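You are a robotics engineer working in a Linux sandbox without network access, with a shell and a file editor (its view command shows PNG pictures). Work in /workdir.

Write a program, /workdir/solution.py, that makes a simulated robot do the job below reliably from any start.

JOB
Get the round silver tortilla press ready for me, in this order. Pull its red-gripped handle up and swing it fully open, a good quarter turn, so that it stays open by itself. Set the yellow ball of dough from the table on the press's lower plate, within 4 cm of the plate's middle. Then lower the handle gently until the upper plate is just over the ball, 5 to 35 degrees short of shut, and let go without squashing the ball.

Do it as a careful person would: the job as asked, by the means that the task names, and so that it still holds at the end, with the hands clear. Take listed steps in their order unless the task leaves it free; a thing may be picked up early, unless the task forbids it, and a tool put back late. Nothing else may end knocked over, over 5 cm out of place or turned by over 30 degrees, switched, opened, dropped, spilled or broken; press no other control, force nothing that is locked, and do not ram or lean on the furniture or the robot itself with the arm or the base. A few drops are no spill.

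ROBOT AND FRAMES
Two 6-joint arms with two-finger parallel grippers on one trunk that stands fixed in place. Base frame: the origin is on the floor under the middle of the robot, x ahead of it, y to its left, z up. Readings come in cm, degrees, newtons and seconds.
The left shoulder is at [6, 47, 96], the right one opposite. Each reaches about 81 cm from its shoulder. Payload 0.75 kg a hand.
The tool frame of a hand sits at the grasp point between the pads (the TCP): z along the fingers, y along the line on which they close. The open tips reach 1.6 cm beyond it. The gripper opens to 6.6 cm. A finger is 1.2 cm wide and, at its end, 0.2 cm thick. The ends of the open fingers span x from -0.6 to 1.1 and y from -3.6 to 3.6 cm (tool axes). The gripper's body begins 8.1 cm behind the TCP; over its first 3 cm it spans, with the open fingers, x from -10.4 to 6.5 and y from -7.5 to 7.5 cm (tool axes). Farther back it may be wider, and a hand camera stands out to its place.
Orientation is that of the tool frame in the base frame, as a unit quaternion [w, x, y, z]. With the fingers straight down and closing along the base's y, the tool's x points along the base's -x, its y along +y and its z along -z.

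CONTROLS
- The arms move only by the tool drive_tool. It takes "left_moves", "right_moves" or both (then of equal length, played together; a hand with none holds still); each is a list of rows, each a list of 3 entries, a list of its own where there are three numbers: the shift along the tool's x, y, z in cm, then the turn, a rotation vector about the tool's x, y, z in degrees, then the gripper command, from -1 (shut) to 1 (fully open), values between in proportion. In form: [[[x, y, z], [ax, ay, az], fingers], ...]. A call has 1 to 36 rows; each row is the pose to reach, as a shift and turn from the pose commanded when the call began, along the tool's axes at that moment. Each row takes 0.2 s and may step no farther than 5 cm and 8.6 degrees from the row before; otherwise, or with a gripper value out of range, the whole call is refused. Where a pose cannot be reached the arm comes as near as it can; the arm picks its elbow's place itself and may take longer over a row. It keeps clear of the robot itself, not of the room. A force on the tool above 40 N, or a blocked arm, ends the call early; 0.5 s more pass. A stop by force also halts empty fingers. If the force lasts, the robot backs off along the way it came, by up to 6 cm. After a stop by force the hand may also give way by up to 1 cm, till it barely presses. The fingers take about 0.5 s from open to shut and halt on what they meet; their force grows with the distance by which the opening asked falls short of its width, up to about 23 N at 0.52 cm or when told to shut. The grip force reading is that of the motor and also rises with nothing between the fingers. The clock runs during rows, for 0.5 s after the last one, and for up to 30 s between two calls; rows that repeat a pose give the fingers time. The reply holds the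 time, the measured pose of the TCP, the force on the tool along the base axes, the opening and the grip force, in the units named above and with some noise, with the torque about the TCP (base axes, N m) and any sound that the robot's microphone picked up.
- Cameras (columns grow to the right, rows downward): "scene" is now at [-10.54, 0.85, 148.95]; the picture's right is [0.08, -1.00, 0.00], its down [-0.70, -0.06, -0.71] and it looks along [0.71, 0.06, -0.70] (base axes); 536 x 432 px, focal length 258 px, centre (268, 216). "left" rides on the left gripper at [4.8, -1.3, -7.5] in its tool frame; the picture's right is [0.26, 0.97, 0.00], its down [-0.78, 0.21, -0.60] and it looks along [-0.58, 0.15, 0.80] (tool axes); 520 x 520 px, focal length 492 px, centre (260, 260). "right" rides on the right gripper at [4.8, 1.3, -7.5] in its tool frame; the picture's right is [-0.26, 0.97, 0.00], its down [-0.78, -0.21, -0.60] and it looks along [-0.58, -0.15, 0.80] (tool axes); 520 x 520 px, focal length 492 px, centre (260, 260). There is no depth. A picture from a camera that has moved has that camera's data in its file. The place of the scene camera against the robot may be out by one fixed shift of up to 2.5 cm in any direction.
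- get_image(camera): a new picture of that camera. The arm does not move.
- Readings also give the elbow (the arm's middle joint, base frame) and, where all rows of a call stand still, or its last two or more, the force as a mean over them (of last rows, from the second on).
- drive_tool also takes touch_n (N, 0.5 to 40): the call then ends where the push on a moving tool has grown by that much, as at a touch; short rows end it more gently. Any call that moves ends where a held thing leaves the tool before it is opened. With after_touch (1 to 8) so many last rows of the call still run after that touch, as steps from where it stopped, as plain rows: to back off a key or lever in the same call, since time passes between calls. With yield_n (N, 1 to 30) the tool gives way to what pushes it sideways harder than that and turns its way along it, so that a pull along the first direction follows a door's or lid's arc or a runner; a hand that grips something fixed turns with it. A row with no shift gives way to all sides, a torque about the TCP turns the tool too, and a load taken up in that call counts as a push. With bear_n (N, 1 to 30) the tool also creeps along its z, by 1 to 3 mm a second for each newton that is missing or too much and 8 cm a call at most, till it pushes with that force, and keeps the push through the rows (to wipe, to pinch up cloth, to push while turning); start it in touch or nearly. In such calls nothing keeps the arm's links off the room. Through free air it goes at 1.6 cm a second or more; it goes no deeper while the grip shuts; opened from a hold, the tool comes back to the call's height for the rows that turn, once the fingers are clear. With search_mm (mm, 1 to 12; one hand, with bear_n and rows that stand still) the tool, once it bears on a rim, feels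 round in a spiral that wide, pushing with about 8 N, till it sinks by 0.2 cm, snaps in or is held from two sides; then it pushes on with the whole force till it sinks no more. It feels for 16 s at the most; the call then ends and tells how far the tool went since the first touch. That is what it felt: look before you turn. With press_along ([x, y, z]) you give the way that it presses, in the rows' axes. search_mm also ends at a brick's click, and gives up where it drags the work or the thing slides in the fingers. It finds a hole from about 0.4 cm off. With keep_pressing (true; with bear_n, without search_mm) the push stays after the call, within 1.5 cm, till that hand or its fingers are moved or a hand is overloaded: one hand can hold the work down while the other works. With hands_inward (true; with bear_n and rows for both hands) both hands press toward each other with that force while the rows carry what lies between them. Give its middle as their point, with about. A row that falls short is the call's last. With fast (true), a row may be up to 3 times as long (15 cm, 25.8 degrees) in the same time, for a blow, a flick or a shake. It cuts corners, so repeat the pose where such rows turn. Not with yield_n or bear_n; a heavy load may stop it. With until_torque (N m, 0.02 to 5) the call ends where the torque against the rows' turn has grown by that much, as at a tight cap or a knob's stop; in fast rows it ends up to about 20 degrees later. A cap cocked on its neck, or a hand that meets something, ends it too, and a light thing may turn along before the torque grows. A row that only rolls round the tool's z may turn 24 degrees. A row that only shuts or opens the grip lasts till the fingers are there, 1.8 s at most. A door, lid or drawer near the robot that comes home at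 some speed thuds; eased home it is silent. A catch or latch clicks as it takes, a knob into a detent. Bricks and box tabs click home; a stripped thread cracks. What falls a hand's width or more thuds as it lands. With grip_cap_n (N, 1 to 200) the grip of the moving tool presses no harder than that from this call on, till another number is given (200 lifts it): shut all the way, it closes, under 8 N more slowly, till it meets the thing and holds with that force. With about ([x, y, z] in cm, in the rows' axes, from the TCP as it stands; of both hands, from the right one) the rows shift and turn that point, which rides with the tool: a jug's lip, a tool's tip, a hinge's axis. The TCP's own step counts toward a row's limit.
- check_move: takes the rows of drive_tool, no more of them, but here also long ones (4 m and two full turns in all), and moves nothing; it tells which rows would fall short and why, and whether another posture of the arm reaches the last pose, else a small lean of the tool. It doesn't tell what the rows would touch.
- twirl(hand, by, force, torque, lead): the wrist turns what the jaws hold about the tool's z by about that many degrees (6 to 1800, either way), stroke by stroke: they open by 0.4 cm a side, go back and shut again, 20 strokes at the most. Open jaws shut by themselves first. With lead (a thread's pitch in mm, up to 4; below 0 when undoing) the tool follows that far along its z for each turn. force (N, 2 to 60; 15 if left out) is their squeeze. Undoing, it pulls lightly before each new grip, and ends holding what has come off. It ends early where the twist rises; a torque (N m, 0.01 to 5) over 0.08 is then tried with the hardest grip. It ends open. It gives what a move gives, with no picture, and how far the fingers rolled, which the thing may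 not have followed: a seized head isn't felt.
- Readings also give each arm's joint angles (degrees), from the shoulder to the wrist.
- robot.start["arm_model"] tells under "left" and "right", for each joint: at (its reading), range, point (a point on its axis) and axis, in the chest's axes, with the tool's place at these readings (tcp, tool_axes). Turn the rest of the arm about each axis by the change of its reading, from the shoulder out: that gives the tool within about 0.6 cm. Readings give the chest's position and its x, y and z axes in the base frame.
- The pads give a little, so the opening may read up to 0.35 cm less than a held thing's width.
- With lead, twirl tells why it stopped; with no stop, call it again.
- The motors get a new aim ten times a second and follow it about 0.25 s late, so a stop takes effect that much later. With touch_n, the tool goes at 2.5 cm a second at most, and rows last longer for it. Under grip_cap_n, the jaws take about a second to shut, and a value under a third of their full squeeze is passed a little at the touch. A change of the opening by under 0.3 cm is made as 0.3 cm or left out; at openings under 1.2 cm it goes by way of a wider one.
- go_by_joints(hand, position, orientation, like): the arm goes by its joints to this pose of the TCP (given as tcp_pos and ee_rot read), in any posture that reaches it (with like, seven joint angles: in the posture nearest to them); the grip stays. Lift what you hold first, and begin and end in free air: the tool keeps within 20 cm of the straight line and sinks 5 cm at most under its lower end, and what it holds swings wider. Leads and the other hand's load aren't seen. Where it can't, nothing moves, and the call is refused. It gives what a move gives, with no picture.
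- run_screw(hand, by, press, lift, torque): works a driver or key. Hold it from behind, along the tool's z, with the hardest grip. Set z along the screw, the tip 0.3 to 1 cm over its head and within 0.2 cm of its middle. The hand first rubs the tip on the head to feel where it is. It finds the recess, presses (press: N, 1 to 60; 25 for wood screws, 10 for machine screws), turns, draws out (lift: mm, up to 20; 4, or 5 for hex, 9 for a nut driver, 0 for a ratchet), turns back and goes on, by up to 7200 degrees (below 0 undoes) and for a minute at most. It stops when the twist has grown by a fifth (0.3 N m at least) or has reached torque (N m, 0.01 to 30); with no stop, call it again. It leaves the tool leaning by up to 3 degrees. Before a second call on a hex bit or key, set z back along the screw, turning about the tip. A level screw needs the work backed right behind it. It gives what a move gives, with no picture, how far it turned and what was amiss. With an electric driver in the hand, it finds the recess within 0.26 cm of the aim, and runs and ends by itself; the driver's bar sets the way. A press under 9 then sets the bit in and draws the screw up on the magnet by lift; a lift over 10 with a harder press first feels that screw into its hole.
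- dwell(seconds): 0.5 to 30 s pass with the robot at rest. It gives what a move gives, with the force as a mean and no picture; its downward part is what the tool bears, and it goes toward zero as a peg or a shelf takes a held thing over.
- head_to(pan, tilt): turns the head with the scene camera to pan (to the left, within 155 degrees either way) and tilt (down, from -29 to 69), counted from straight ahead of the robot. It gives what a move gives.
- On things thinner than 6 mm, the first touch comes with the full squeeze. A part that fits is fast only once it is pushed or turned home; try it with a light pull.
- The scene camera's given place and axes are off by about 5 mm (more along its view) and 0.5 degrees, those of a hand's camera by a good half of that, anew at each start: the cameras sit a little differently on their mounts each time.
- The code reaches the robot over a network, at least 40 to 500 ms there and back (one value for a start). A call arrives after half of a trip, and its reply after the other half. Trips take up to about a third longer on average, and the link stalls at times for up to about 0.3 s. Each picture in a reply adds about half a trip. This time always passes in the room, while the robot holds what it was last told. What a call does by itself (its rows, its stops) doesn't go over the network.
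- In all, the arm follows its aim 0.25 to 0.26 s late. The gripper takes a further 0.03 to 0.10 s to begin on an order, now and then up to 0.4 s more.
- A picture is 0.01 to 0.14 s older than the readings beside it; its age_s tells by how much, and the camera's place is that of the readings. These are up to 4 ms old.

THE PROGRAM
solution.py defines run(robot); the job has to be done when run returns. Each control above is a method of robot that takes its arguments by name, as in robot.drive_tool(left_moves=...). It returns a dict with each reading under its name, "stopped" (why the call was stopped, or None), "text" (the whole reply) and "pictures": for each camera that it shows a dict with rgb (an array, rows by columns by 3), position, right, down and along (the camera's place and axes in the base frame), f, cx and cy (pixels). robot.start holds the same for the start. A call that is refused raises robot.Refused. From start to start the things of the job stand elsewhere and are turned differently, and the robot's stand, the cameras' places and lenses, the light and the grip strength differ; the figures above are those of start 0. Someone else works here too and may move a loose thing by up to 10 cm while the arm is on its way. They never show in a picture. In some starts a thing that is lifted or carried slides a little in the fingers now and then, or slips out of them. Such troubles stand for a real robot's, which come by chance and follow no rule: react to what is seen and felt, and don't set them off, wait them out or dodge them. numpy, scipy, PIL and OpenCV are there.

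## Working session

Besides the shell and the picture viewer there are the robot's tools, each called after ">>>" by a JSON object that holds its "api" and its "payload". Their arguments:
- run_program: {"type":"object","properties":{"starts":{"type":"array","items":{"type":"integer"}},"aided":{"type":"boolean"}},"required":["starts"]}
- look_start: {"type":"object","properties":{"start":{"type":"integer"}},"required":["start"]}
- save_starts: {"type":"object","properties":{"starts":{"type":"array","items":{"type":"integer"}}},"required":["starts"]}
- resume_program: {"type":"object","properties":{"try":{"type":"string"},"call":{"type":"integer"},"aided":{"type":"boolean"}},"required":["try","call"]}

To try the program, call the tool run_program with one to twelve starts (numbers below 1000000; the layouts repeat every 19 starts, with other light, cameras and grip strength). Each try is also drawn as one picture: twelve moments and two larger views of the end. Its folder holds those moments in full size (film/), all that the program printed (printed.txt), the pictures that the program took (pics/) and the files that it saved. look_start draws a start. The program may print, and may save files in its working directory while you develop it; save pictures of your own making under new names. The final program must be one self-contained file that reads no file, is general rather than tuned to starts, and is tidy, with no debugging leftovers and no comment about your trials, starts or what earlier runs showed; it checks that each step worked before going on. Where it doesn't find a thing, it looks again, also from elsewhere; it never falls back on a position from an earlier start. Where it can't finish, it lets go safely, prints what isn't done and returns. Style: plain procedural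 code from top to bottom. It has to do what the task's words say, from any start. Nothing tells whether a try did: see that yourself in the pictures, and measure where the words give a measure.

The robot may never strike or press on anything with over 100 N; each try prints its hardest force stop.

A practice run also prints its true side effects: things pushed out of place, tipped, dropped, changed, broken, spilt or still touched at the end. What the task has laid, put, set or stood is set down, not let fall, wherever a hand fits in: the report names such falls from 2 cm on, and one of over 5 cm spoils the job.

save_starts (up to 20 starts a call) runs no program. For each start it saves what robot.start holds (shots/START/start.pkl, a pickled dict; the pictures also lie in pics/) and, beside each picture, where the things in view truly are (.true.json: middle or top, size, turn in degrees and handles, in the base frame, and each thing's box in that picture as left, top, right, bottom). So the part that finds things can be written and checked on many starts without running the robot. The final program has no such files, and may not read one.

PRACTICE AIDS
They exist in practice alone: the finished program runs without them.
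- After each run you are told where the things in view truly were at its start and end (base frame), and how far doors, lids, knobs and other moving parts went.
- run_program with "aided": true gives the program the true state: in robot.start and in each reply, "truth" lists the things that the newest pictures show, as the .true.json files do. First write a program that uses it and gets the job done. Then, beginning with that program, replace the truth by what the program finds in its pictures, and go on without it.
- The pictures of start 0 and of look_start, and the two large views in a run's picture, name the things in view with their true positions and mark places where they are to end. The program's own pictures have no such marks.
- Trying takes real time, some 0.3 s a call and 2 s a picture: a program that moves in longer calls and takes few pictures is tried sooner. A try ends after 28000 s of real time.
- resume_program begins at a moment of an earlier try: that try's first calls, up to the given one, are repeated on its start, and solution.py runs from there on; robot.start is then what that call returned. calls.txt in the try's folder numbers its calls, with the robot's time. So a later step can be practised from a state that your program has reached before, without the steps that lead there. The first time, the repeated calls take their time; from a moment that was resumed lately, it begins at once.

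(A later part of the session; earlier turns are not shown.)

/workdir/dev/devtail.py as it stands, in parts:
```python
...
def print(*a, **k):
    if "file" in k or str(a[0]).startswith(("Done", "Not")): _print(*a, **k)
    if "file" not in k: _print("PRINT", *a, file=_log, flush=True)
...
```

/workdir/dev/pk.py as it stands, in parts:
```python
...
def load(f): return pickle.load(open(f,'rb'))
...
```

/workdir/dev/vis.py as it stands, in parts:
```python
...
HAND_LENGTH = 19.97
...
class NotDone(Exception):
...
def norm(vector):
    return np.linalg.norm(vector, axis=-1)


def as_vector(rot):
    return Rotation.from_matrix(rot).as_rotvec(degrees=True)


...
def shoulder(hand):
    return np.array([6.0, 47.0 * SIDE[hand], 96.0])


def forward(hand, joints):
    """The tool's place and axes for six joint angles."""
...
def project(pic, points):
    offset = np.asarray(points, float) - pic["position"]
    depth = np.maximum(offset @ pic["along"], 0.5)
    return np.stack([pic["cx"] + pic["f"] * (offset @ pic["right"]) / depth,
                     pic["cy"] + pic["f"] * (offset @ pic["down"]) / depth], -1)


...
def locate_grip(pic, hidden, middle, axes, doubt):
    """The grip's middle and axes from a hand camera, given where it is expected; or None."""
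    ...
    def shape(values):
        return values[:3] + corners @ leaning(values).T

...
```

```bash
cd /workdir/dev && cat t_plan2.py && cat > t_force.py <<'E'
import re,glob,numpy as np,ast
from vis import *
rows=[]
for f in sorted(glob.glob('/workdir/runs/*/log.txt')):
    for l in open(f):
        m=re.search(r'#(\d+) t=\S+ (left|right) n=(\d+) p=(\[.*?\]) F=(\[.*?\]) w=(\S+) g=(\S+) q=(\[.*?\])(.*)',l)
        if not m: continue
        h=m[2]; q=np.array(ast.literal_eval(m[8])); F=np.array(ast.literal_eval(m[5])); p=np.array(ast.literal_eval(m[4]))
        q6=q[[0,1,3,4,5,6]]
        pos,rot=forward(h,q6)
        span=norm(pos-HAND_LENGTH*rot[:,2]-shoulder(h))
        rows.append((span,norm(F),norm(pos-p),'force' in m[9],f.split('/')[-2],m[1],h,q6,float(m[6])))
sp=np.array([r[0] for r in rows]);F=np.array([r[1] for r in rows])
print(len(rows),np.median([r[2] for r in rows]))
for a in np.arange(30,61,2.):
    k=(sp>=a)&(sp<a+2)
    if k.any(): print(a,k.sum(),np.percentile(F[k],[50,90,100]).round(1))
for r in rows:
    if r[3]: print(r[4:7],round(r[0],1),round(r[1],1),r[7],r[8])
E
python3 t_force.py; python3 t_plan2.py
```

```text
from vis import *
import time,sys
def detail(hand,press,hold,end):
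    stroke=np.linspace(press.angle,end,12);angles=np.r_[stroke[0],stroke[0],stroke,stroke[-1]]
    backs=np.vstack([GRIP_LOOKS,np.zeros((12,3)),[0,0,RETREAT]]);pos,rot=on_grip(press,hold,angles);pos=pos-rotate(rot,backs)
    fr=min(clearance(hand,pos[i],rot[i],press,a,'handle') for i,a in enumerate(angles))
    w=norm(posture(hand,pos,rot)[1]-shoulder(hand)).max()
    return 'e%.1f f%.1f w%.0f'%(ease(hand,pos,rot),fr,w)
for px,py in [(33,0),(38,0),(38,5),(38,-5),(43,0),(43,5),(43,-5),(48,-5),(51,-5),(46,8),(30,0)]:
    print('--',px,py)
    for a,b,ls in [(0,105,30),(0,86,30),(86,105,30),(105,17,45),(86,17,45)]:
        p=SimpleNamespace(origin=np.array([px,py,76.]),yaw=0.,angle=float(a));out=''
        for h in SIDE:
            t=time.time();m,hold=plan_stroke(h,p,b,[])
            out+=' | %s %5.1f %s %s'%(h[0],m,np.array(hold).tolist(),detail(h,p,hold,b)) if m>-9 else ' | %s  --'%h[0]
        print('%3d>%3d'%(a,b),out)
861 0.0577854813311625
30.0 59 [11.  17.4 30.6]
32.0 58 [11.2 14.7 15.8]
34.0 44 [11.1 13.8 24.4]
36.0 30 [ 9.6 14.7 23.9]
38.0 46 [ 9.8 14.5 18.4]
40.0 107 [13.  15.3 24.6]
42.0 37 [14.2 18.6 25.9]
44.0 25 [13.1 18.3 22.2]
46.0 13 [17.2 22.9 33.1]
48.0 31 [16.9 20.9 32.1]
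50.0 36 [19.6 21.9 27.6]
52.0 50 [21.5 25.6 27.9]
54.0 72 [23.3 26.2 28.5]
56.0 101 [24.9 30.1 37.8]
58.0 27 [29.2 35.4 38.9]
60.0 1 [29.2 29.2 29.2]
('011_start18', '86', 'right') 24.1 9.2 [  34.4   16.6  144.4 -100.7   25.6  146.4] 6.59
('011_start7', '13', 'right') 57.5 30.0 [  71.9   65.1   48.1  -73.9   34.2 -150.5] 1.94
('011_start9', '15', 'right') 56.9 16.1 [  64.1   66.7   51.7  -87.4   47.2 -147.9] 6.6
('011_start9', '30', 'right') 57.2 15.6 [  64.1   67.7   49.7  -86.5   47.9 -148.9] 6.6
('011_start9', '45', 'right') 57.1 3.0 [  64.    67.5   50.4  -87.3   47.6 -147.9] 6.54
('011_start9', '60', 'right') 57.1 3.5 [  63.8   67.4   50.3  -87.    47.  -149.1] 6.6
('012_start9', '15', 'right') 57.7 32.5 [ 51.1  59.9  46.8   7.1  34.5 134.9] 1.94
('012_start9', '16', 'right') 57.3 31.9 [ 51.   58.7  49.4   8.2  31.7 134. ] 1.94
('012_start9', '17', 'right') 57.2 28.3 [ 50.9  58.2  49.6   8.4  32.1 134. ] 1.94
('012_start9', '34', 'right') 57.0 30.1 [ 50.1  58.5  50.9  17.4  28.4 -54.9] 1.94
('012_start9', '35', 'right') 56.8 26.9 [ 49.9  57.3  52.3  19.   27.5 -55.8] 1.94
('012_start9', '36', 'right') 56.5 27.5 [ 49.7  56.5  53.7  21.9  26.4 -58.4] 1.94
('012_start9', '52', 'right') 58.7 38.9 [ 51.7  63.8  40.3  11.2  34.2 131.4] 1.87
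('012_start9', '53', 'right') 58.4 35.3 [ 51.6  62.8  42.3  12.8  32.4 130.3] 1.87
('012_start9', '54', 'right') 58.0 33.4 [ 51.2  61.2  44.9  16.   30.7 127.6] 1.87
-- 33 0
  0>105  | l  -- | r   0.0 [45.0, -15.0, 0.0, 0.0, 0.0] e0.1 f1.4 w58
  0> 86  | l   0.9 [37.5, 5.0, 0.0, 2.0, 70.0] e3.7 f3.3 w56 | r   0.6 [37.5, -10.0, 180.0, -1.3, 20.0] e0.9 f2.7 w58
 86>105  | l   1.3 [82.5, 0.0, 180.0, 0.0, 55.0] e1.6 f3.0 w58 | r   2.2 [90.0, 5.0, 180.0, 0.0, 0.0] e2.1 f4.1 w38
105> 17  | l   1.3 [75.0, 5.0, 0.0, 0.0, 70.0] e1.2 f2.5 w59 | r   2.3 [52.5, 5.0, 0.0, -1.3, 20.0] e2.2 f3.4 w58
 86> 17  | l   2.4 [75.0, 10.0, 0.0, 0.0, 40.0] e5.6 f3.7 w54 | r   2.8 [67.5, -5.0, 180.0, 0.0, 0.0] e2.1 f3.4 w57
-- 38 0
  0>105  | l  -- | r   1.0 [52.5, -15.0, 0.0, -1.3, 0.0] e1.1 f2.6 w58
  0> 86  | l   1.1 [52.5, 5.0, 0.0, 2.0, 55.0] e2.6 f3.1 w57 | r   1.1 [52.5, -15.0, 0.0, -1.3, 0.0] e1.4 f2.6 w58
 86>105  | l   0.6 [82.5, 0.0, 0.0, -2.7, 55.0] e1.8 f2.5 w58 | r   2.2 [67.5, 0.0, 0.0, 0.0, 0.0] e3.0 f3.6 w33
105> 17  | l  -- | r   2.2 [67.5, 0.0, 0.0, -1.3, 0.0] e1.5 f3.1 w58
 86> 17  | l   2.5 [82.5, 10.0, 0.0, 0.0, 40.0] e6.0 f3.7 w54 | r   2.7 [60.0, -5.0, 0.0, 0.0, 0.0] e2.4 f3.6 w57
-- 38 5
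  0>105  | l   0.5 [52.5, 5.0, 0.0, 0.0, 70.0] e1.9 f2.5 w58 | r  --
  0> 86  | l   1.3 [52.5, 5.0, 0.0, 2.0, 40.0] e3.1 f3.1 w57 | r  --
 86>105  | l   1.8 [90.0, 5.0, 180.0, 0.0, 40.0] e3.0 f3.8 w57 | r   2.2 [90.0, 5.0, 180.0, 0.0, 0.0] e2.5 f4.1 w44
105> 17  | l   2.0 [82.5, 5.0, 0.0, 2.0, 55.0] e1.8 f3.8 w57 | r   2.0 [52.5, -10.0, 0.0, -2.7, 0.0] e1.7 f3.1 w58
 86> 17  | l   2.7 [82.5, 10.0, 0.0, 0.0, 20.0] e6.0 f3.8 w54 | r   2.0 [52.5, -10.0, 0.0, -2.7, 0.0] e1.7 f3.1 w58
-- 38 -5
  0>105  | l  -- | r   1.2 [15.0, -10.0, 0.0, -1.3, 0.0] e1.4 f3.7 w58
  0> 86  | l   0.7 [52.5, 5.0, 0.0, 2.0, 70.0] e1.5 f3.1 w58 | r   1.6 [15.0, -10.0, 180.0, -1.3, 0.0] e1.8 f3.7 w57
 86>105  | l  -- | r   2.2 [75.0, 5.0, 0.0, 0.0, 0.0] e2.1 f3.8 w31
105> 17  | l  -- | r   2.8 [82.5, 5.0, 0.0, 0.0, 0.0] e2.0 f3.2 w58
 86> 17  | l   2.3 [82.5, 10.0, 0.0, 0.0, 55.0] e2.7 f3.7 w56 | r   2.9 [75.0, 0.0, 180.0, 0.0, 0.0] e3.0 f3.8 w55
-- 43 0
  0>105  | l  -- | r   0.0 [52.5, -20.0, 0.0, -1.3, 0.0] e0.2 f2.1 w58
  0> 86  | l   1.2 [60.0, 5.0, 0.0, 2.0, 55.0] e2.9 f3.1 w57 | r   0.1 [52.5, -15.0, 0.0, -2.7, 0.0] e0.3 f1.9 w58
 86>105  | l   0.1 [82.5, -5.0, 0.0, -2.7, 55.0] e0.8 f2.0 w59 | r   2.2 [67.5, 0.0, 0.0, 0.0, 0.0] e3.0 f3.6 w35
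105> 17  | l  -- | r   2.0 [60.0, -10.0, 0.0, 0.0, 0.0] e1.4 f2.8 w58
 86> 17  | l   2.6 [90.0, 10.0, 0.0, 0.0, 20.0] e1.8 f3.7 w58 | r   2.4 [60.0, -5.0, 0.0, -1.3, 0.0] e1.9 f3.2 w58
-- 43 5
  0>105  | l   0.5 [60.0, 5.0, 0.0, 0.0, 70.0] e1.2 f2.5 w59 | r  --
  0> 86  | l   1.3 [60.0, 5.0, 0.0, 2.0, 40.0] e3.8 f3.1 w56 | r  --
 86>105  | l   1.7 [90.0, -5.0, 180.0, 2.0, 40.0] e2.0 f3.9 w58 | r   2.2 [90.0, 5.0, 180.0, 0.0, 0.0] e2.6 f4.1 w46
105> 17  | l   1.7 [90.0, 5.0, 0.0, 0.0, 40.0] e1.2 f2.5 w59 | r   1.3 [52.5, -15.0, 0.0, -2.7, 0.0] e1.0 f2.6 w59
 86> 17  | l   2.8 [90.0, 10.0, 0.0, 0.0, 20.0] e6.3 f3.7 w53 | r   1.5 [52.5, -15.0, 0.0, -2.7, 0.0] e1.2 f2.6 w59
-- 43 -5
  0>105  | l  -- | r   0.7 [15.0, -10.0, 180.0, -2.7, 0.0] e1.0 f2.9 w59
  0> 86  | l   0.8 [67.5, 5.0, 0.0, 2.0, 70.0] e1.6 f2.9 w58 | r   1.6 [15.0, -20.0, 180.0, -1.3, 0.0] e2.3 f3.3 w58
 86>105  | l  -- | r   2.2 [75.0, 5.0, 0.0, 0.0, 0.0] e3.3 f3.8 w34
105> 17  | l  -- | r   2.6 [75.0, 10.0, 0.0, -2.7, 0.0] e2.3 f3.5 w57
 86> 17  | l   2.2 [82.5, 10.0, 0.0, 0.0, 55.0] e1.8 f3.7 w58 | r   2.9 [75.0, 0.0, 180.0, 0.0, 0.0] e2.6 f3.8 w57
-- 48 -5
  0>105  | l  -- | r   0.6 [22.5, -20.0, 0.0, -2.7, 0.0] e0.9 f2.8 w58
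  0> 86  | l  -0.2 [67.5, 5.0, 0.0, -1.3, 70.0] e0.7 f1.8 w59 | r   1.0 [22.5, -20.0, 0.0, -2.7, 0.0] e1.4 f2.8 w58
 86>105  | l  -- | r   2.2 [75.0, 5.0, 0.0, 0.0, 0.0] e2.5 f3.8 w37
105> 17  | l  -- | r   2.1 [75.0, -10.0, 180.0, 2.0, 40.0] e2.0 f3.3 w58
 86> 17  | l   0.7 [82.5, 5.0, 0.0, 0.0, 55.0] e0.3 f2.5 w59 | r   2.6 [67.5, 5.0, 0.0, -2.7, 0.0] e2.5 f3.4 w57
-- 51 -5
  0>105  | l  -- | r   0.2 [22.5, -25.0, 180.0, -2.7, 0.0] e0.7 f2.0 w59
  0> 86  | l  -- | r   0.2 [22.5, -25.0, 180.0, -2.7, 0.0] e0.8 f2.0 w59
 86>105  | l  -- | r   2.2 [90.0, 10.0, 0.0, 0.0, 0.0] e7.2 f4.0 w42
105> 17  | l  -- | r   1.6 [75.0, 0.0, 0.0, -1.3, 0.0] e0.9 f2.2 w59
 86> 17  | l  -- | r   2.2 [67.5, 0.0, 0.0, -1.3, 0.0] e1.4 f3.1 w58
-- 46 8
  0>105  | l   0.7 [60.0, 10.0, 0.0, 0.0, 70.0] e1.4 f2.8 w58 | r  --
  0> 86  | l   1.4 [45.0, 0.0, 0.0, 2.0, 40.0] e1.8 f3.2 w58 | r  --
 86>105  | l   1.8 [90.0, 5.0, 180.0, 0.0, 40.0] e1.9 f3.8 w57 | r   2.2 [90.0, 5.0, 180.0, 0.0, 0.0] e3.1 f4.1 w49
105> 17  | l   2.0 [90.0, 15.0, 0.0, -2.7, 40.0] e1.7 f3.2 w58 | r  --
 86> 17  | l   3.0 [90.0, 10.0, 0.0, 0.0, 0.0] e2.8 f4.0 w57 | r  --
-- 30 0
  0>105  | l  -- | r  -1.4 [30.0, -10.0, 180.0, 0.0, 70.0] e0.8 f1.6 w59
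  0> 86  | l  -0.9 [30.0, 10.0, 0.0, 2.0, 70.0] e1.2 f2.2 w59 | r  -0.2 [30.0, -10.0, 180.0, 0.0, 20.0] e0.6 f1.6 w59
 86>105  | l   1.6 [90.0, 5.0, 0.0, 0.0, 55.0] e1.9 f4.0 w58 | r   2.2 [90.0, 5.0, 180.0, 0.0, 0.0] e2.2 f4.1 w37
105> 17  | l   1.2 [75.0, 0.0, 0.0, 2.0, 70.0] e1.8 f2.6 w58 | r   2.3 [52.5, 5.0, 0.0, -1.3, 20.0] e2.8 f3.4 w57
 86> 17  | l   2.3 [67.5, 15.0, 0.0, 0.0, 40.0] e3.3 f3.6 w57 | r   2.7 [60.0, 0.0, 0.0, 0.0, 0.0] e2.5 f3.7 w57
```

```bash
cd /workdir/dev && sed -n 1,75p ../runs/012_start9/log.txt | cut -c1-330; cat > t_fric.py <<'E'
import re,glob,numpy as np,ast
from vis import *
def jac(h,q):
    p0,r0=forward(h,q); J=np.zeros((6,6))
    for j in range(6):
        d=np.zeros(6); d[j]=0.01
        p,r=forward(h,q+d); J[:3,j]=(p-p0)/100/np.radians(0.01); J[3:,j]=as_vector(r@r0.T)/0.01
    return J
if __name__=='__main__':
  for f in sorted(glob.glob('/workdir/runs/01[12]*/log.txt')):
    A=[];b=[];last={}
    for l in open(f):
        m=re.search(r'#(\d+) t=\S+ (left|right) n=(\d+) p=(\[.*?\]) F=(\[.*?\]) w=(\S+) g=(\S+) q=(\[.*?\])(.*)',l)
        if not m: continue
        h=m[2]; q=np.array(ast.literal_eval(m[8]))[[0,1,3,4,5,6]]; F=np.array(ast.literal_eval(m[5]))
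        if h in last and 3<int(m[3])<14 and float(m[6])>6.4 and h=='right':
            dq=q-last[h]
            if abs(dq[:3]).min()>1.0 and abs(dq).max()<40:
                A.append(np.linalg.inv(jac(h,q)).T[:3]*np.clip(dq/1.0,-1,1)); b.append(F)
        last[h]=q
    if len(A)<4: continue
    A=np.vstack(A);b=np.hstack(b);x=np.linalg.lstsq(A,b,rcond=None)[0]
    print(f.split('/')[-2],len(b)//3,x.round(2),np.std(A@x-b).round(1))
E
python3 t_fric.py
```

```text
camera_error ([27.67, 8.77, 116.7] <(3, 3)> left 6.60) -> [-0.23, 0.06, 0.21]
camera_error ([26.73, -11.2, 116.79] <(3, 3)> right 6.60) -> [0.08, 0.12, 0.46]
   #1 t=3.9 left n=16 p=[29.19, 45.07, 110.61] F=[11.9, -2.1, 9.5] w=6.6 g=0.1 q=[3.9, -22.7, 0.0, 103.9, 1.0, 99.7, 4.0]  
travel ( left [29.0, 45.0, 110.0] <(3, 3)> P([45.0, 0.0, 76.0] yaw 0.0 ang 0.0 [])) -> True
   #2 t=7.6 right n=15 p=[29.38, -45.0, 110.46] F=[10.6, 1.5, 9.1] w=6.6 g=0.0 q=[4.3, -22.4, 0.0, 104.0, 0.7, 99.3, 4.4]  
travel ( right [29.0, -45.0, 110.0] <(3, 3)> P([45.0, 0.0, 76.0] yaw 0.0 ang 0.0 [])) -> True
   #3 head_to {'pan': 0, 'tilt': 52}
   #4 pic scene | TRUE lever (-0.0, [48.0, -15.3, 80.0], [48.0, 11.0, 83.3]) plate [48.0, -5.0, 78.8] ball ([43.6, -39.2, 77.6], [4.7, 4.7, 3.2], 0)
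find_press (None) -> P([50.02, -5.3, 76.0] yaw 1.0 ang 0.0 0.86)
choose_stroke ( 105.00 ()) -> (right (22.50 -20.00 0.00 -2.70 0.00) 105.00)
   #5 t=14.7 right n=22 p=[45.11, 4.35, 93.41] F=[-14.0, -18.6, -1.9] w=6.6 g=0.0 q=[52.6, 41.7, 0.0, 56.0, 0.3, 50.9, 133.1]  
   #6 t=15.6 right n=2 p=[46.01, 6.86, 92.62] F=[-15.9, -22.3, -1.2] w=6.6 g=0.0 q=[53.2, 45.5, 0.0, 52.1, 1.0, 46.2, 139.4]  
travel ( right [46.05, 7.15, 91.92] <(3, 3)> P([50.02, -5.3, 76.0] yaw 1.0 ang 0.0 [])) -> True
   #7 pic right | TRUE lever (-0.0, [48.0, -15.3, 80.0], [48.0, 11.0, 83.3]) plate [48.0, -5.0, 78.8] ball ([43.6, -39.2, 77.6], [4.7, 4.7, 3.2], 0)
see_grip ( right P([50.02, -5.3, 76.0] yaw 1.0 ang 0.0 []) 3.00) -> [48.46, 11.06, 81.91]
choose_stroke ( 105.00 ((right (22.50 -20.00 0.00 -2.70 0.00) 0.50))) -> (right (22.50 -20.00 0.00 -2.70 0.00) 105.00)
   #8 t=17.4 right n=3 p=[44.99, 7.47, 90.98] F=[8.5, 12.3, 3.9] w=6.6 g=0.0 q=[54.4, 45.8, 0.0, 54.9, 0.1, 42.9, 141.1]  
travel ( right [44.76, 7.51, 90.53] <(3, 3)> P([48.73, -4.94, 74.61] yaw 1.0 ang 0.0 [])) -> True
   #9 pic right | TRUE lever (-0.0, [48.0, -15.3, 80.0], [48.0, 11.0, 83.3]) plate [48.0, -5.0, 78.8] ball ([43.6, -39.2, 77.6], [4.7, 4.7, 3.2], 0)
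see_grip ( right P([48.73, -4.94, 74.61] yaw 1.0 ang 0.0 []) 3.00) -> [48.75, 10.8, 81.36]
   #10 t=19.7 right n=8 p=[47.25, 6.87, 84.45] F=[-10.9, -13.1, 3.1] w=6.6 g=0.1 q=[52.1, 52.0, 0.0, 56.2, 2.5, 34.8, 137.3]  
   #11 t=20.4 right n=1 p=[47.42, 6.8, 83.68] F=[-17.1, -21.7, 2.1] w=6.6 g=0.0 q=[52.1, 53.0, 0.0, 55.7, 2.0, 34.6, 137.9]  
settle ( right [47.49, 6.87, 83.94] <(3, 3)> 0.50) -> True
   #12 pic right | TRUE lever (-0.0, [48.0, -15.3, 80.0], [48.0, 11.0, 83.3]) plate [48.0, -5.0, 78.8] ball ([43.6, -39.2, 77.6], [4.7, 4.7, 3.2], 0)
see_grip ( right P([49.02, -5.2, 74.06] yaw 1.0 ang 0.0 []) 1.00) -> [48.71, 10.52, 82.64]
   #13 t=21.9 right n=4 p=[49.0, 8.52, 81.55] F=[-20.1, -26.6, 2.9] w=6.6 g=0.0 q=[51.9, 61.2, 0.0, 43.8, 2.0, 37.8, 137.7]  
settle ( right [49.1, 8.34, 81.39] <(3, 3)> 0.30) -> True
   #14 t=23.9 right n=6 p=[49.04, 8.59, 81.41] F=[-14.3, -15.6, 3.2] w=1.96 g=32.6 q=[51.7, 61.6, 0.0, 43.2, 3.0, 37.9, 138.1]  
take_grip ( right (22.50 -20.00 0.00 -2.70 0.00)) -> P([48.98, -5.48, 75.34] yaw 1.0 ang 0.0 [])
   #15 t=25.0 right n=22 p=[49.0, 8.5, 81.78] F=[-21.4, -24.5, 0.8] w=1.94 g=32.6 q=[51.1, 59.9, 0.0, 46.8, 7.1, 34.5, 134.9] stopped in row 3 (right hand): the force on the tool passed its limit at 40 N (the readings are from after the stop); the commanded pose is now the measured one ['stops so far: 1, the hardest at 40 N', 's
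   #16 t=26.4 right n=22 p=[49.04, 8.46, 82.1] F=[-20.5, -24.4, 1.4] w=1.94 g=32.7 q=[51.0, 58.7, 0.0, 49.4, 8.2, 31.7, 134.0] stopped in row 5 (right hand): the force on the tool passed its limit at 40 N (the readings are from after the stop); the commanded pose is now the measured one ['stops so far: 2, the hardest at 40 N', '
   #17 t=27.9 right n=22 p=[49.0, 8.39, 82.4] F=[-18.2, -21.6, 1.6] w=1.94 g=33.2 q=[50.9, 58.2, 0.0, 49.6, 8.4, 32.1, 134.0] stopped in row 5 (right hand): the force on the tool passed its limit at 40 N (the readings are from after the stop); the commanded pose is now the measured one ['stops so far: 3, the hardest at 40 N', 's
swing ( right P([48.98, -5.48, 75.34] yaw 1.0 ang 2.2 []) (22.50 -20.00 0.00 -2.70 0.00) 98.00 2.50) -> False
   #18 pic scene | TRUE lever (2.2, [48.0, -15.3, 80.0], [48.0, 10.8, 84.3]) plate [48.0, -5.0, 78.8] ball None
find_press (P([50.02, -5.3, 76.0] yaw 1.0 ang 0.0 0.86) 0.40) -> P([48.61, -5.2, 76.0] yaw 0.3 ang 4.7 0.75)
stand_lever ( right P([48.98, -5.48, 75.34] yaw 1.0 ang 2.2 []) (22.50 -20.00 0.00 -2.70 0.00) 105.00) -> False
   #19 t=29.3 right n=1 p=[48.99, 8.46, 81.83] F=[-21.1, -25.1, 1.8] w=1.94 g=33.2 q=[51.3, 59.5, 0.0, 47.8, 6.0, 33.5, 135.9]  ['stops so far: 3, the hardest at 40 N']
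swing ( right P([48.98, -5.48, 75.34] yaw 1.0 ang 1.0 []) (22.50 -20.00 0.00 -2.70 0.00) 1.00 2.00) -> True
   #20 t=30.3 right n=2 p=[48.96, 8.46, 81.9] F=[-24.2, -29.0, 0.2] w=1.94 g=33.2 q=[51.3, 59.7, 0.0, 46.8, 5.7, 34.8, 136.2]  ['stops so far: 3, the hardest at 40 N']
   #21 t=32.3 right n=6 p=[49.12, 8.5, 82.18] F=[-16.7, -20.2, 1.0] w=6.6 g=0.0 q=[51.4, 59.8, 0.0, 46.2, 4.8, 35.3, 136.5]  ['stops so far: 3, the hardest at 40 N']
   #22 t=34.2 right n=7 p=[46.43, 4.92, 85.98] F=[16.6, 22.0, -4.5] w=6.6 g=0.1 q=[51.1, 45.8, 0.0, 65.4, 5.9, 31.4, 135.0]  ['stops so far: 3, the hardest at 40 N']
   #23 t=39.2 right n=22 p=[30.09, -43.16, 109.81] F=[11.8, 2.1, 6.8] w=6.6 g=0.1 q=[7.6, -21.6, 0.0, 104.6, 1.7, 96.7, 10.7]  ['stops so far: 3, the hardest at 40 N']
   #24 t=40.0 right n=1 p=[29.4, -44.67, 110.45] F=[9.7, 2.4, 4.6] w=6.6 g=0.1 q=[5.2, -23.2, 0.0, 104.6, 0.6, 98.1, 5.3]  ['stops so far: 3, the hardest at 40 N']
travel ( right [29.0, -45.0, 110.0] <(3, 3)> P([48.98, -5.48, 75.34] yaw 1.0 ang 1.0 [])) -> True
   #25 pic scene | TRUE lever (-0.0, [48.0, -15.3, 80.0], [48.0, 11.0, 83.3]) plate [48.0, -5.0, 78.8] ball ([43.6, -39.2, 77.6], [4.7, 4.7, 3.2], 0)
find_press (P([50.02, -5.3, 76.0] yaw 1.0 ang 1.0 0.86)) -> P([50.03, -5.33, 76.0] yaw 1.2 ang 0.0 0.87)
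choose_stroke ( 105.00 ((right (22.50 -20.00 0.00 -2.70 0.00) -1.50))) -> (right (22.50 -20.00 180.00 -2.70 0.00) 105.00)
   #26 t=46.0 right n=22 p=[46.19, -0.2, 88.45] F=[-12.6, -14.9, 1.4] w=6.6 g=0.1 q=[48.2, 36.0, 0.0, 78.2, 6.9, 29.5, -50.3]  ['stops so far: 3, the hardest at 40 N']
travel ( right [46.17, -0.06, 87.52] <(3, 3)> P([48.99, -5.52, 75.34] yaw 1.2 ang 0.0 [])) -> True
   #27 pic right | TRUE lever (-0.0, [48.0, -15.3, 80.0], [48.0, 11.0, 83.3]) plate [48.0, -5.0, 78.8] ball ([43.6, -39.2, 77.6], [4.7, 4.7, 3.2], 0)
see_grip ( right P([48.99, -5.52, 75.34] yaw 1.2 ang 0.0 []) 3.00) -> [49.3, 12.69, 82.68]
choose_stroke ( 105.00 ((right (22.50 -20.00 0.00 -2.70 0.00) -1.50) (right (22.50 -20.00 180.00 -2.70 0.00) 0.50))) -> (right (22.50 -25.00 180.00 -2.70 0.00) 105.00)
   #28 t=47.6 right n=3 p=[46.87, 1.74, 87.76] F=[-13.7, -14.4, 2.9] w=6.6 g=0.0 q=[47.7, 39.3, 0.0, 75.4, 16.6, 26.4, -59.7]  ['stops so far: 3, the hardest at 40 N']
travel ( right [47.05, 1.67, 86.9] <(3, 3)> P([49.62, -3.31, 75.38] yaw 1.2 ang 0.0 [])) -> True
   #29 pic right | TRUE lever (-0.0, [48.0, -15.3, 80.0], [48.0, 11.0, 83.3]) plate [48.0, -5.0, 78.8] ball ([43.6, -39.2, 77.6], [4.7, 4.7, 3.2], 0)
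see_grip ( right P([49.62, -3.31, 75.38] yaw 1.2 ang 0.0 []) 3.00) -> [49.24, 12.12, 82.89]
   #30 t=49.8 right n=7 p=[48.46, 7.02, 84.9] F=[-17.6, -20.8, 1.2] w=6.6 g=0.1 q=[50.2, 52.1, 0.0, 57.0, 11.3, 30.5, -51.8]  ['stops so far: 3, the hardest at 40 N']
settle ( right [48.21, 7.08, 84.82] <(3, 3)> 0.50) -> True
   #31 pic right | TRUE lever (-0.0, [48.0, -15.3, 80.0], [48.0, 11.0, 83.3]) plate [48.0, -5.0, 78.8] ball ([43.6, -39.2, 77.6], [4.7, 4.7, 3.2], 0)
see_grip ( right P([49.56, -3.88, 75.59] yaw 1.2 ang 0.0 []) 1.00) -> [48.73, 11.1, 83.14]
   #32 t=51.3 right n=4 p=[49.26, 8.99, 81.83] F=[-20.2, -25.6, 3.7] w=6.6 g=0.0 q=[50.8, 60.5, 0.0, 46.4, 10.0, 32.8, -49.8]  ['stops so far: 3, the hardest at 40 N']
settle ( right [49.11, 9.0, 81.94] <(3, 3)> 0.30) -> True
   #33 t=53.9 right n=6 p=[49.1, 9.1, 81.64] F=[2.8, 4.1, 5.3] w=1.97 g=32.9 q=[50.9, 60.9, 0.0, 45.7, 10.0, 33.6, -48.7]  ['stops so far: 3, the hardest at 40 N']
take_grip ( right (22.50 -25.00 180.00 -2.70 0.00)) -> P([49.05, -4.9, 75.84] yaw 1.2 ang 0.0 [])
   #34 t=55.1 right n=22 p=[49.05, 8.99, 82.28] F=[-20.0, -22.4, 1.8] w=1.94 g=33.3 q=[50.1, 58.5, 0.0, 50.9, 17.4, 28.4, -54.9] stopped in row 4 (right hand): the force on the tool passed its limit at 40 N (the readings are from after the stop); the commanded pose is now the measured one ['stops so far: 4, the hardest at 40 N',
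   #35 t=56.5 right n=22 p=[49.05, 8.89, 82.95] F=[-18.6, -19.4, 1.1] w=1.94 g=32.4 q=[49.9, 57.3, 0.0, 52.3, 19.0, 27.5, -55.8] stopped in row 4 (right hand): the force on the tool passed its limit at 40 N (the readings are from after the stop); the commanded pose is now the measured one ['stops so far: 5, the hardest at 40 N',
   #36 t=57.8 right n=22 p=[49.07, 8.83, 83.32] F=[-18.9, -19.9, 1.7] w=1.94 g=32.9 q=[49.7, 56.5, 0.0, 53.7, 21.9, 26.4, -58.4] stopped in row 4 (right hand): the force on the tool passed its limit at 40 N (the readings are from after the stop); the commanded pose is now the measured one ['stops so far: 6, the hardest at 40 N',
swing ( right P([49.05, -4.9, 75.84] yaw 1.2 ang 3.2 []) (22.50 -25.00 180.00 -2.70 0.00) 98.00 2.50) -> False
   #37 pic scene | TRUE lever (3.7, [48.0, -15.3, 80.0], [47.9, 10.7, 85.0]) plate [48.0, -5.0, 78.8] ball ([43.6, -39.2, 77.6], [4.7, 4.7, 3.2], 0)
find_press (P([50.03, -5.33, 76.0] yaw 1.2 ang 0.0 0.87) 0.40) -> P([49.08, -5.41, 76.0] yaw -0.8 ang 0.0 0.76)
stand_lever ( right P([49.05, -4.9, 75.84] yaw 1.2 ang 3.2 []) (22.50 -25.00 180.00 -2.70 0.00) 105.00) -> False
   #38 t=59.4 right n=2 p=[49.01, 8.98, 82.34] F=[-20.7, -24.3, 2.6] w=1.94 g=32.9 q=[50.2, 58.4, 0.0, 50.9, 16.9, 28.6, -54.2]  ['stops so far: 6, the hardest at 40 N']
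swing ( right P([49.05, -4.9, 75.84] yaw 1.2 ang 1.0 []) (22.50 -25.00 180.00 -2.70 0.00) 1.00 2.00) -> True
   #39 t=60.4 right n=2 p=[48.99, 8.99, 82.32] F=[-14.4, -17.2, -0.8] w=1.94 g=33.0 q=[50.2, 58.6, 0.0, 50.4, 16.4, 29.3, -53.8]  ['stops so far: 6, the hardest at 40 N']
   #40 t=62.4 right n=6 p=[49.08, 8.95, 82.46] F=[-8.7, -11.3, 0.8] w=6.6 g=0.0 q=[50.2, 58.6, 0.0, 49.9, 15.7, 29.7, -53.7]  ['heard: thud', 'stops so far: 6, the hardest at 40 N']
011_start18 16 [-0.12 -1.87 -1.95 -0.23 -0.43  0.17] 1.9
011_start3 5 [-0.01 -2.6  -1.88  0.06 -0.64  0.13] 1.5
011_start7 16 [-0.3  -2.82 -1.46  0.32 -0.54 -0.08] 2.1
011_start8 25 [-0.19 -1.74 -2.34 -0.17 -0.33 -0.18] 1.1
011_start9 18 [ 0.18 -1.67 -1.05  0.56 -1.27  0.77] 7.9
012_start19 19 [-0.22 -2.43 -1.68 -0.04 -0.51 -0.14] 1.3
012_start3 12 [-0.17 -1.86 -2.25  0.1  -0.56 -0.15] 1.4
012_start8 10 [-0.54 -2.22 -1.9   0.15 -0.38 -0.01] 1.3
012_start9 10 [-0.36 -2.98 -1.17  0.33  0.07 -0.02] 4.3
```

```bash
cd /workdir/dev && cat pk.py | head -40; python3 pk.py 3 400 ../runs/012_start19/locate_grip_{139,145,147,149,153,155}.pkl ../runs/012_start3/locate_grip_{134,136,138}.pkl
```

```text
import sys,pickle,glob,cv2,numpy as np
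import vis
from vis import *
def load(f): return pickle.load(open(f,'rb'))
def draw(f,redo=False,k=None):
    name,a,r,T=load(f);pic=a[0]
    if redo: r=getattr(vis,name)(*a)
    im=np.ascontiguousarray(pic['rgb']).copy()
    if name=='locate_ball' and r is not None:
        barrel = np.vstack([ring(BALL_RADIUS, 0), *(ring(BALL_END_RADIUS, z * BALL_HALF_HEIGHT) for z in (-1, 1))])
        cv2.polylines(im,[cv2.convexHull(np.round((project(pic,r+barrel)-.5)*16).astype(np.int32))],True,(0,255,0),1,cv2.LINE_AA,4)
    if name=='locate_grip' and r is not None:
        octagon = ring(GRIP_RADIUS, 0, 8) @ turn("z", 22.5)
        corners = np.vstack([octagon[:, [0, 2, 1]] + [0, end * GRIP_LENGTH / 2, 0] for end in (-1, 1)])
        cv2.polylines(im,[cv2.convexHull(np.round((project(pic,r[0]+corners@r[1].T)-.5)*16).astype(np.int32))],True,(0,255,0),1,cv2.LINE_AA,4)
    if name=='find_ball' and r is not None: cv2.circle(im,tuple(project(pic,r).astype(int)),12,(0,255,0),1)
    if name=='find_press' and r is not None:
        fx,m=press_edges()
        for u in project(pic,from_press(r,np.vstack([fx[:,0],swung(m[:,0],r.angle)]))): im[int(np.clip(u[1],0,431)),int(np.clip(u[0],0,535))]=(0,255,0)
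    if name.startswith('find'):
        u=project(pic,[42,-10,80]).astype(int);x0=int(np.clip(u[0]-110,0,316));y0=int(np.clip(u[1]-120,0,212))
        im=cv2.resize(im[y0:y0+220,x0:x0+220],(520,520),interpolation=cv2.INTER_CUBIC)
    cv2.putText(im,f.split('/')[-2][4:]+' '+f[-7:-4]+(' NONE' if r is None else ''),(5,510),0,.7,(0,255,255),2)
    return im
def sheet(files,cols=4,size=390,redo=False,out='/tmp/m.png'):
    ims=[cv2.resize(draw(f,redo),(size,size),interpolation=cv2.INTER_AREA) for f in files]
    while len(ims)%cols: ims.append(ims[0]*0)
    cv2.imwrite(out,np.vstack([np.hstack(ims[i:i+cols]) for i in range(0,len(ims),cols)])[:,:,::-1])
if __name__=='__main__':
    redo='-r' in sys.argv;A=[x for x in sys.argv[1:] if x!='-r']
    sheet(A[2:],int(A[0]),int(A[1]),redo)
```

View /tmp/m.png

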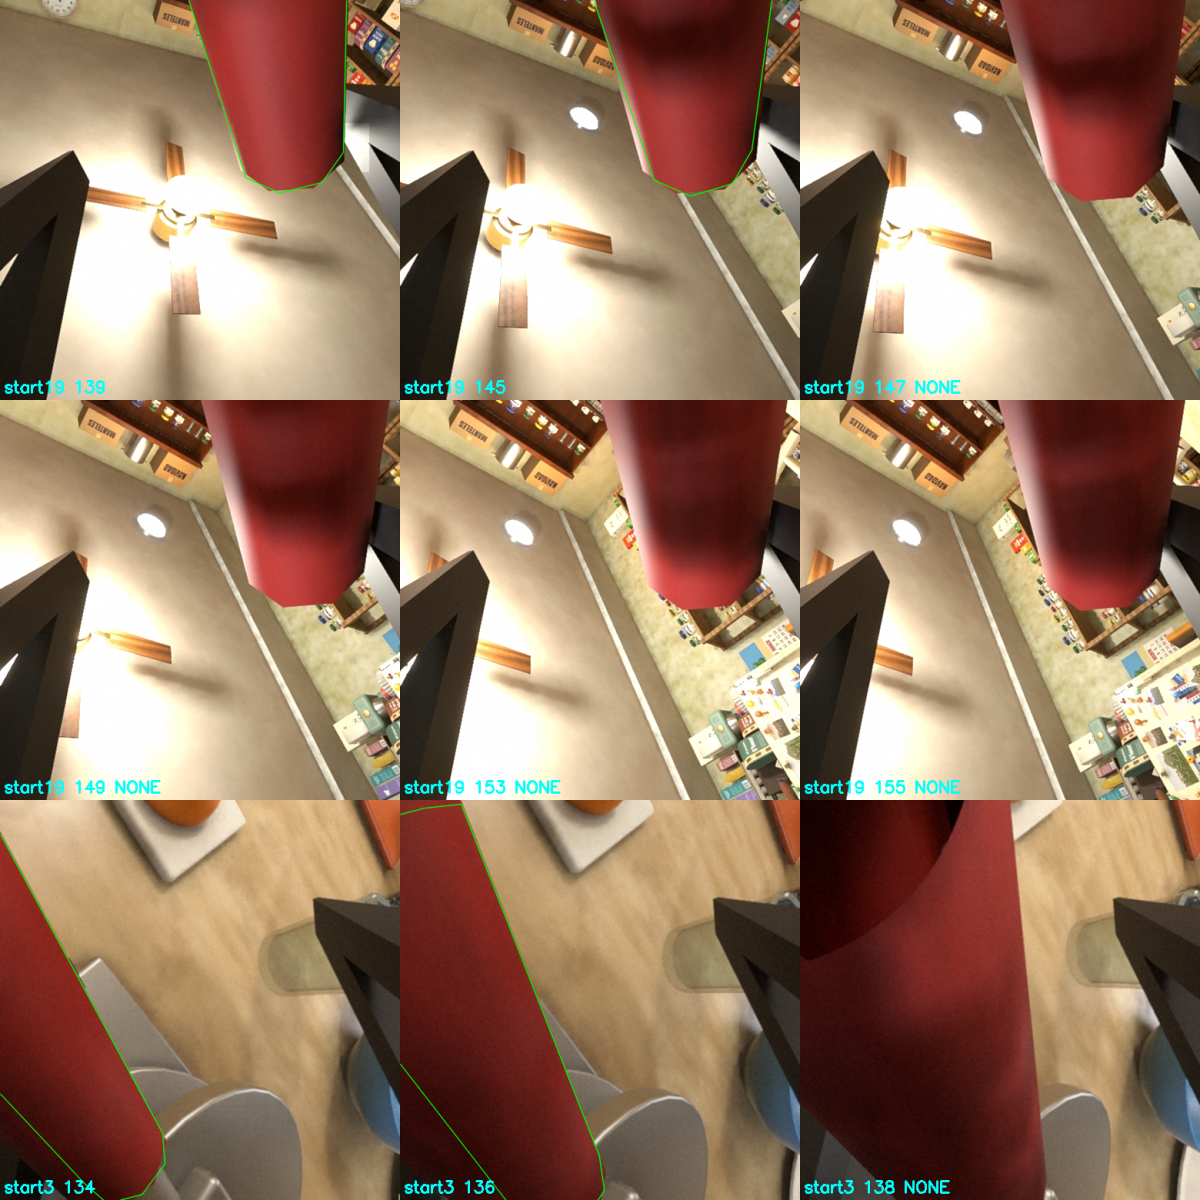

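```bash
cd /workdir/dev && cat > t_grip.py <<'E'
import sys,pickle,glob,cv2,numpy as np
import vis
from vis import *
ims=[]
o_fit=vis.fit_outline
def fit(pic,points,shape,start,doubt):
    v,s=o_fit(pic,points,shape,start,doubt); fit.last=(points,v-start,s,shape(v)); return v,s
vis.fit_outline=fit
for f in sorted(glob.glob('/workdir/runs/0*/locate_grip_*.pkl')):
    name,a,r,T=pickle.load(open(f,'rb'))
    fit.last=None
    try: r2=vis.locate_grip(*a)
    except Exception as e: continue
    if r2 is None:
        print(f.split('/')[-2:], fit.last and (len(fit.last[0]),fit.last[1].round(1),round(fit.last[2],2)))
        im=np.ascontiguousarray(a[0]['rgb']).copy()
        if fit.last:
            cv2.polylines(im,[cv2.convexHull(np.round(project(a[0],fit.last[3])).astype(np.int32))],True,(0,255,0),1)
            for u in fit.last[0].astype(int): cv2.circle(im,tuple(u),2,(0,128,255),-1)
        ims.append(cv2.resize(im,(300,300)))
ims=ims[:16]
while len(ims)%4: ims.append(ims[0]*0)
cv2.imwrite('/tmp/m.png',np.vstack([np.hstack(ims[i:i+4]) for i in range(0,len(ims),4)])[:,:,::-1])
E
python3 t_grip.py; ls /workdir/runs/0*/locate_grip_*.pkl | wc -l
```

```text
['012_start19', 'locate_grip_147.pkl'] (230, array([  2.4,  -0.1,  -0.4,  -5.4, -18.5]), np.float64(0.67))
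['012_start19', 'locate_grip_149.pkl'] (222, array([  2.6,  -0.1,  -0.5,  -5.4, -16.5]), np.float64(0.66))
['012_start19', 'locate_grip_151.pkl'] (227, array([-0. ,  0.1, -0.1, -2.8,  0.1]), np.float64(0.3))
['012_start19', 'locate_grip_153.pkl'] (230, array([-0. ,  0.1, -0.1, -2.3,  0.1]), np.float64(0.32))
['012_start19', 'locate_grip_155.pkl'] (236, array([-0. ,  0.1, -0.1, -1.3,  0.1]), np.float64(0.39))
['012_start3', 'locate_grip_138.pkl'] (268, array([ 0. , -3.1,  4.9,  8.6, -0.3]), np.float64(0.94))
174
```

View /tmp/m.png

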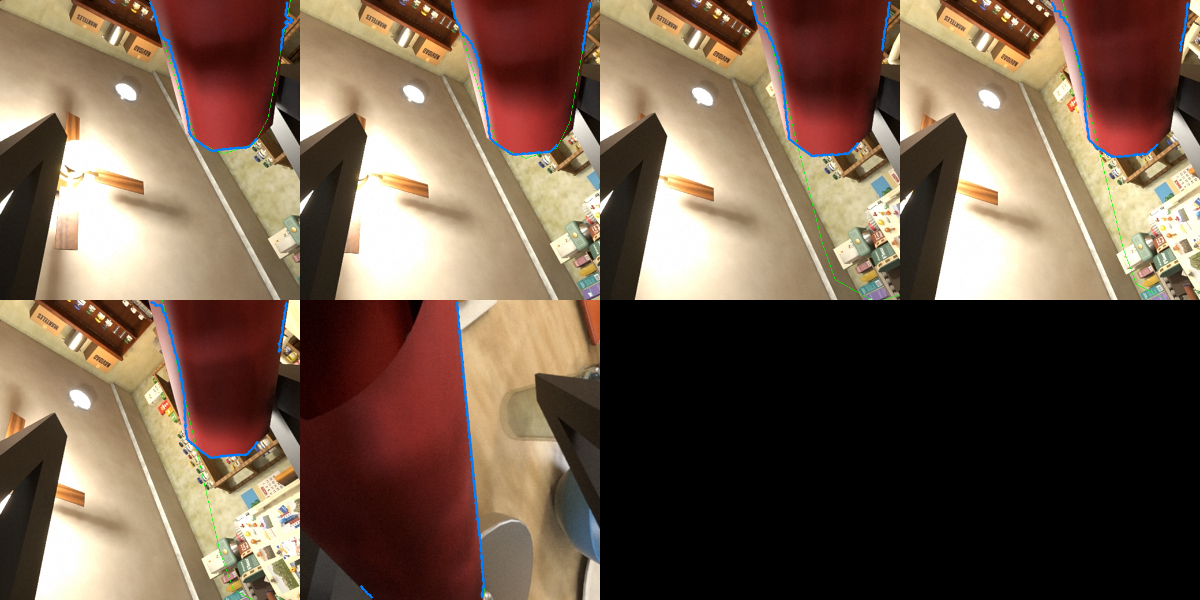

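```bash
cd /workdir/dev && cat t_press.py; cat t_scene.py | head -40; nproc
```

```text
import pickle,glob,sys
from vis import *
for f in sorted(glob.glob(sys.argv[1])):
    n,a,r,T=pickle.load(open(f,'rb'));p=find_press(*a);L=T.get('tortilla press lever')
    print(f[8:],L and L['now'],r and round(r.angle,1),p and ((p.origin-(np.array(L['pivot'])-PIVOT))[:2].round(1),round(p.yaw,1),round(p.angle,1),round(p.match,2)))
import glob,json,pickle,time,sys
from vis import *
import vis
for d in sorted(glob.glob('/workdir/shots/*'),key=lambda s:int(s.split('/')[-1])):
    pic=pickle.load(open(d+'/start.pkl','rb'))['pictures']['scene']
    T={t['name']:t for t in json.load(open(d+'/pics/000_scene.true.json'))['things']}
    t=time.time();p=find_press(pic);t1=time.time()
    if p is None: print(d,'NONE');continue
    b=find_ball(pic,p);O=np.array(T['tortilla press lever']['pivot'])-PIVOT
    x, y = np.meshgrid(np.arange(-17, 20, 0.4), np.arange(-52, 22, 0.4))
    pl = p.origin + np.c_[x.ravel(), y.ravel(), np.zeros(x.size)];pl[:,2]=rest_height(p,pl);sc=ball_match(pic,pl)
    far=norm(pl-b)>5 if b is not None else sc>-9
    print(d[15:],(p.origin-O)[:2].round(1),'yaw %.1f ang %.1f'%(p.yaw,p.angle),np.round(p.match,2),'ball rel',b is not None and ((b-T['masa ball']['centre'])-(p.origin-O))[:2].round(1),'score %.2f next %.2f'%(sc.max(),sc[far].max()),(pl[far][sc[far].argmax()]-p.origin).round(0),'%.1fs'%(t1-t))
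2
```

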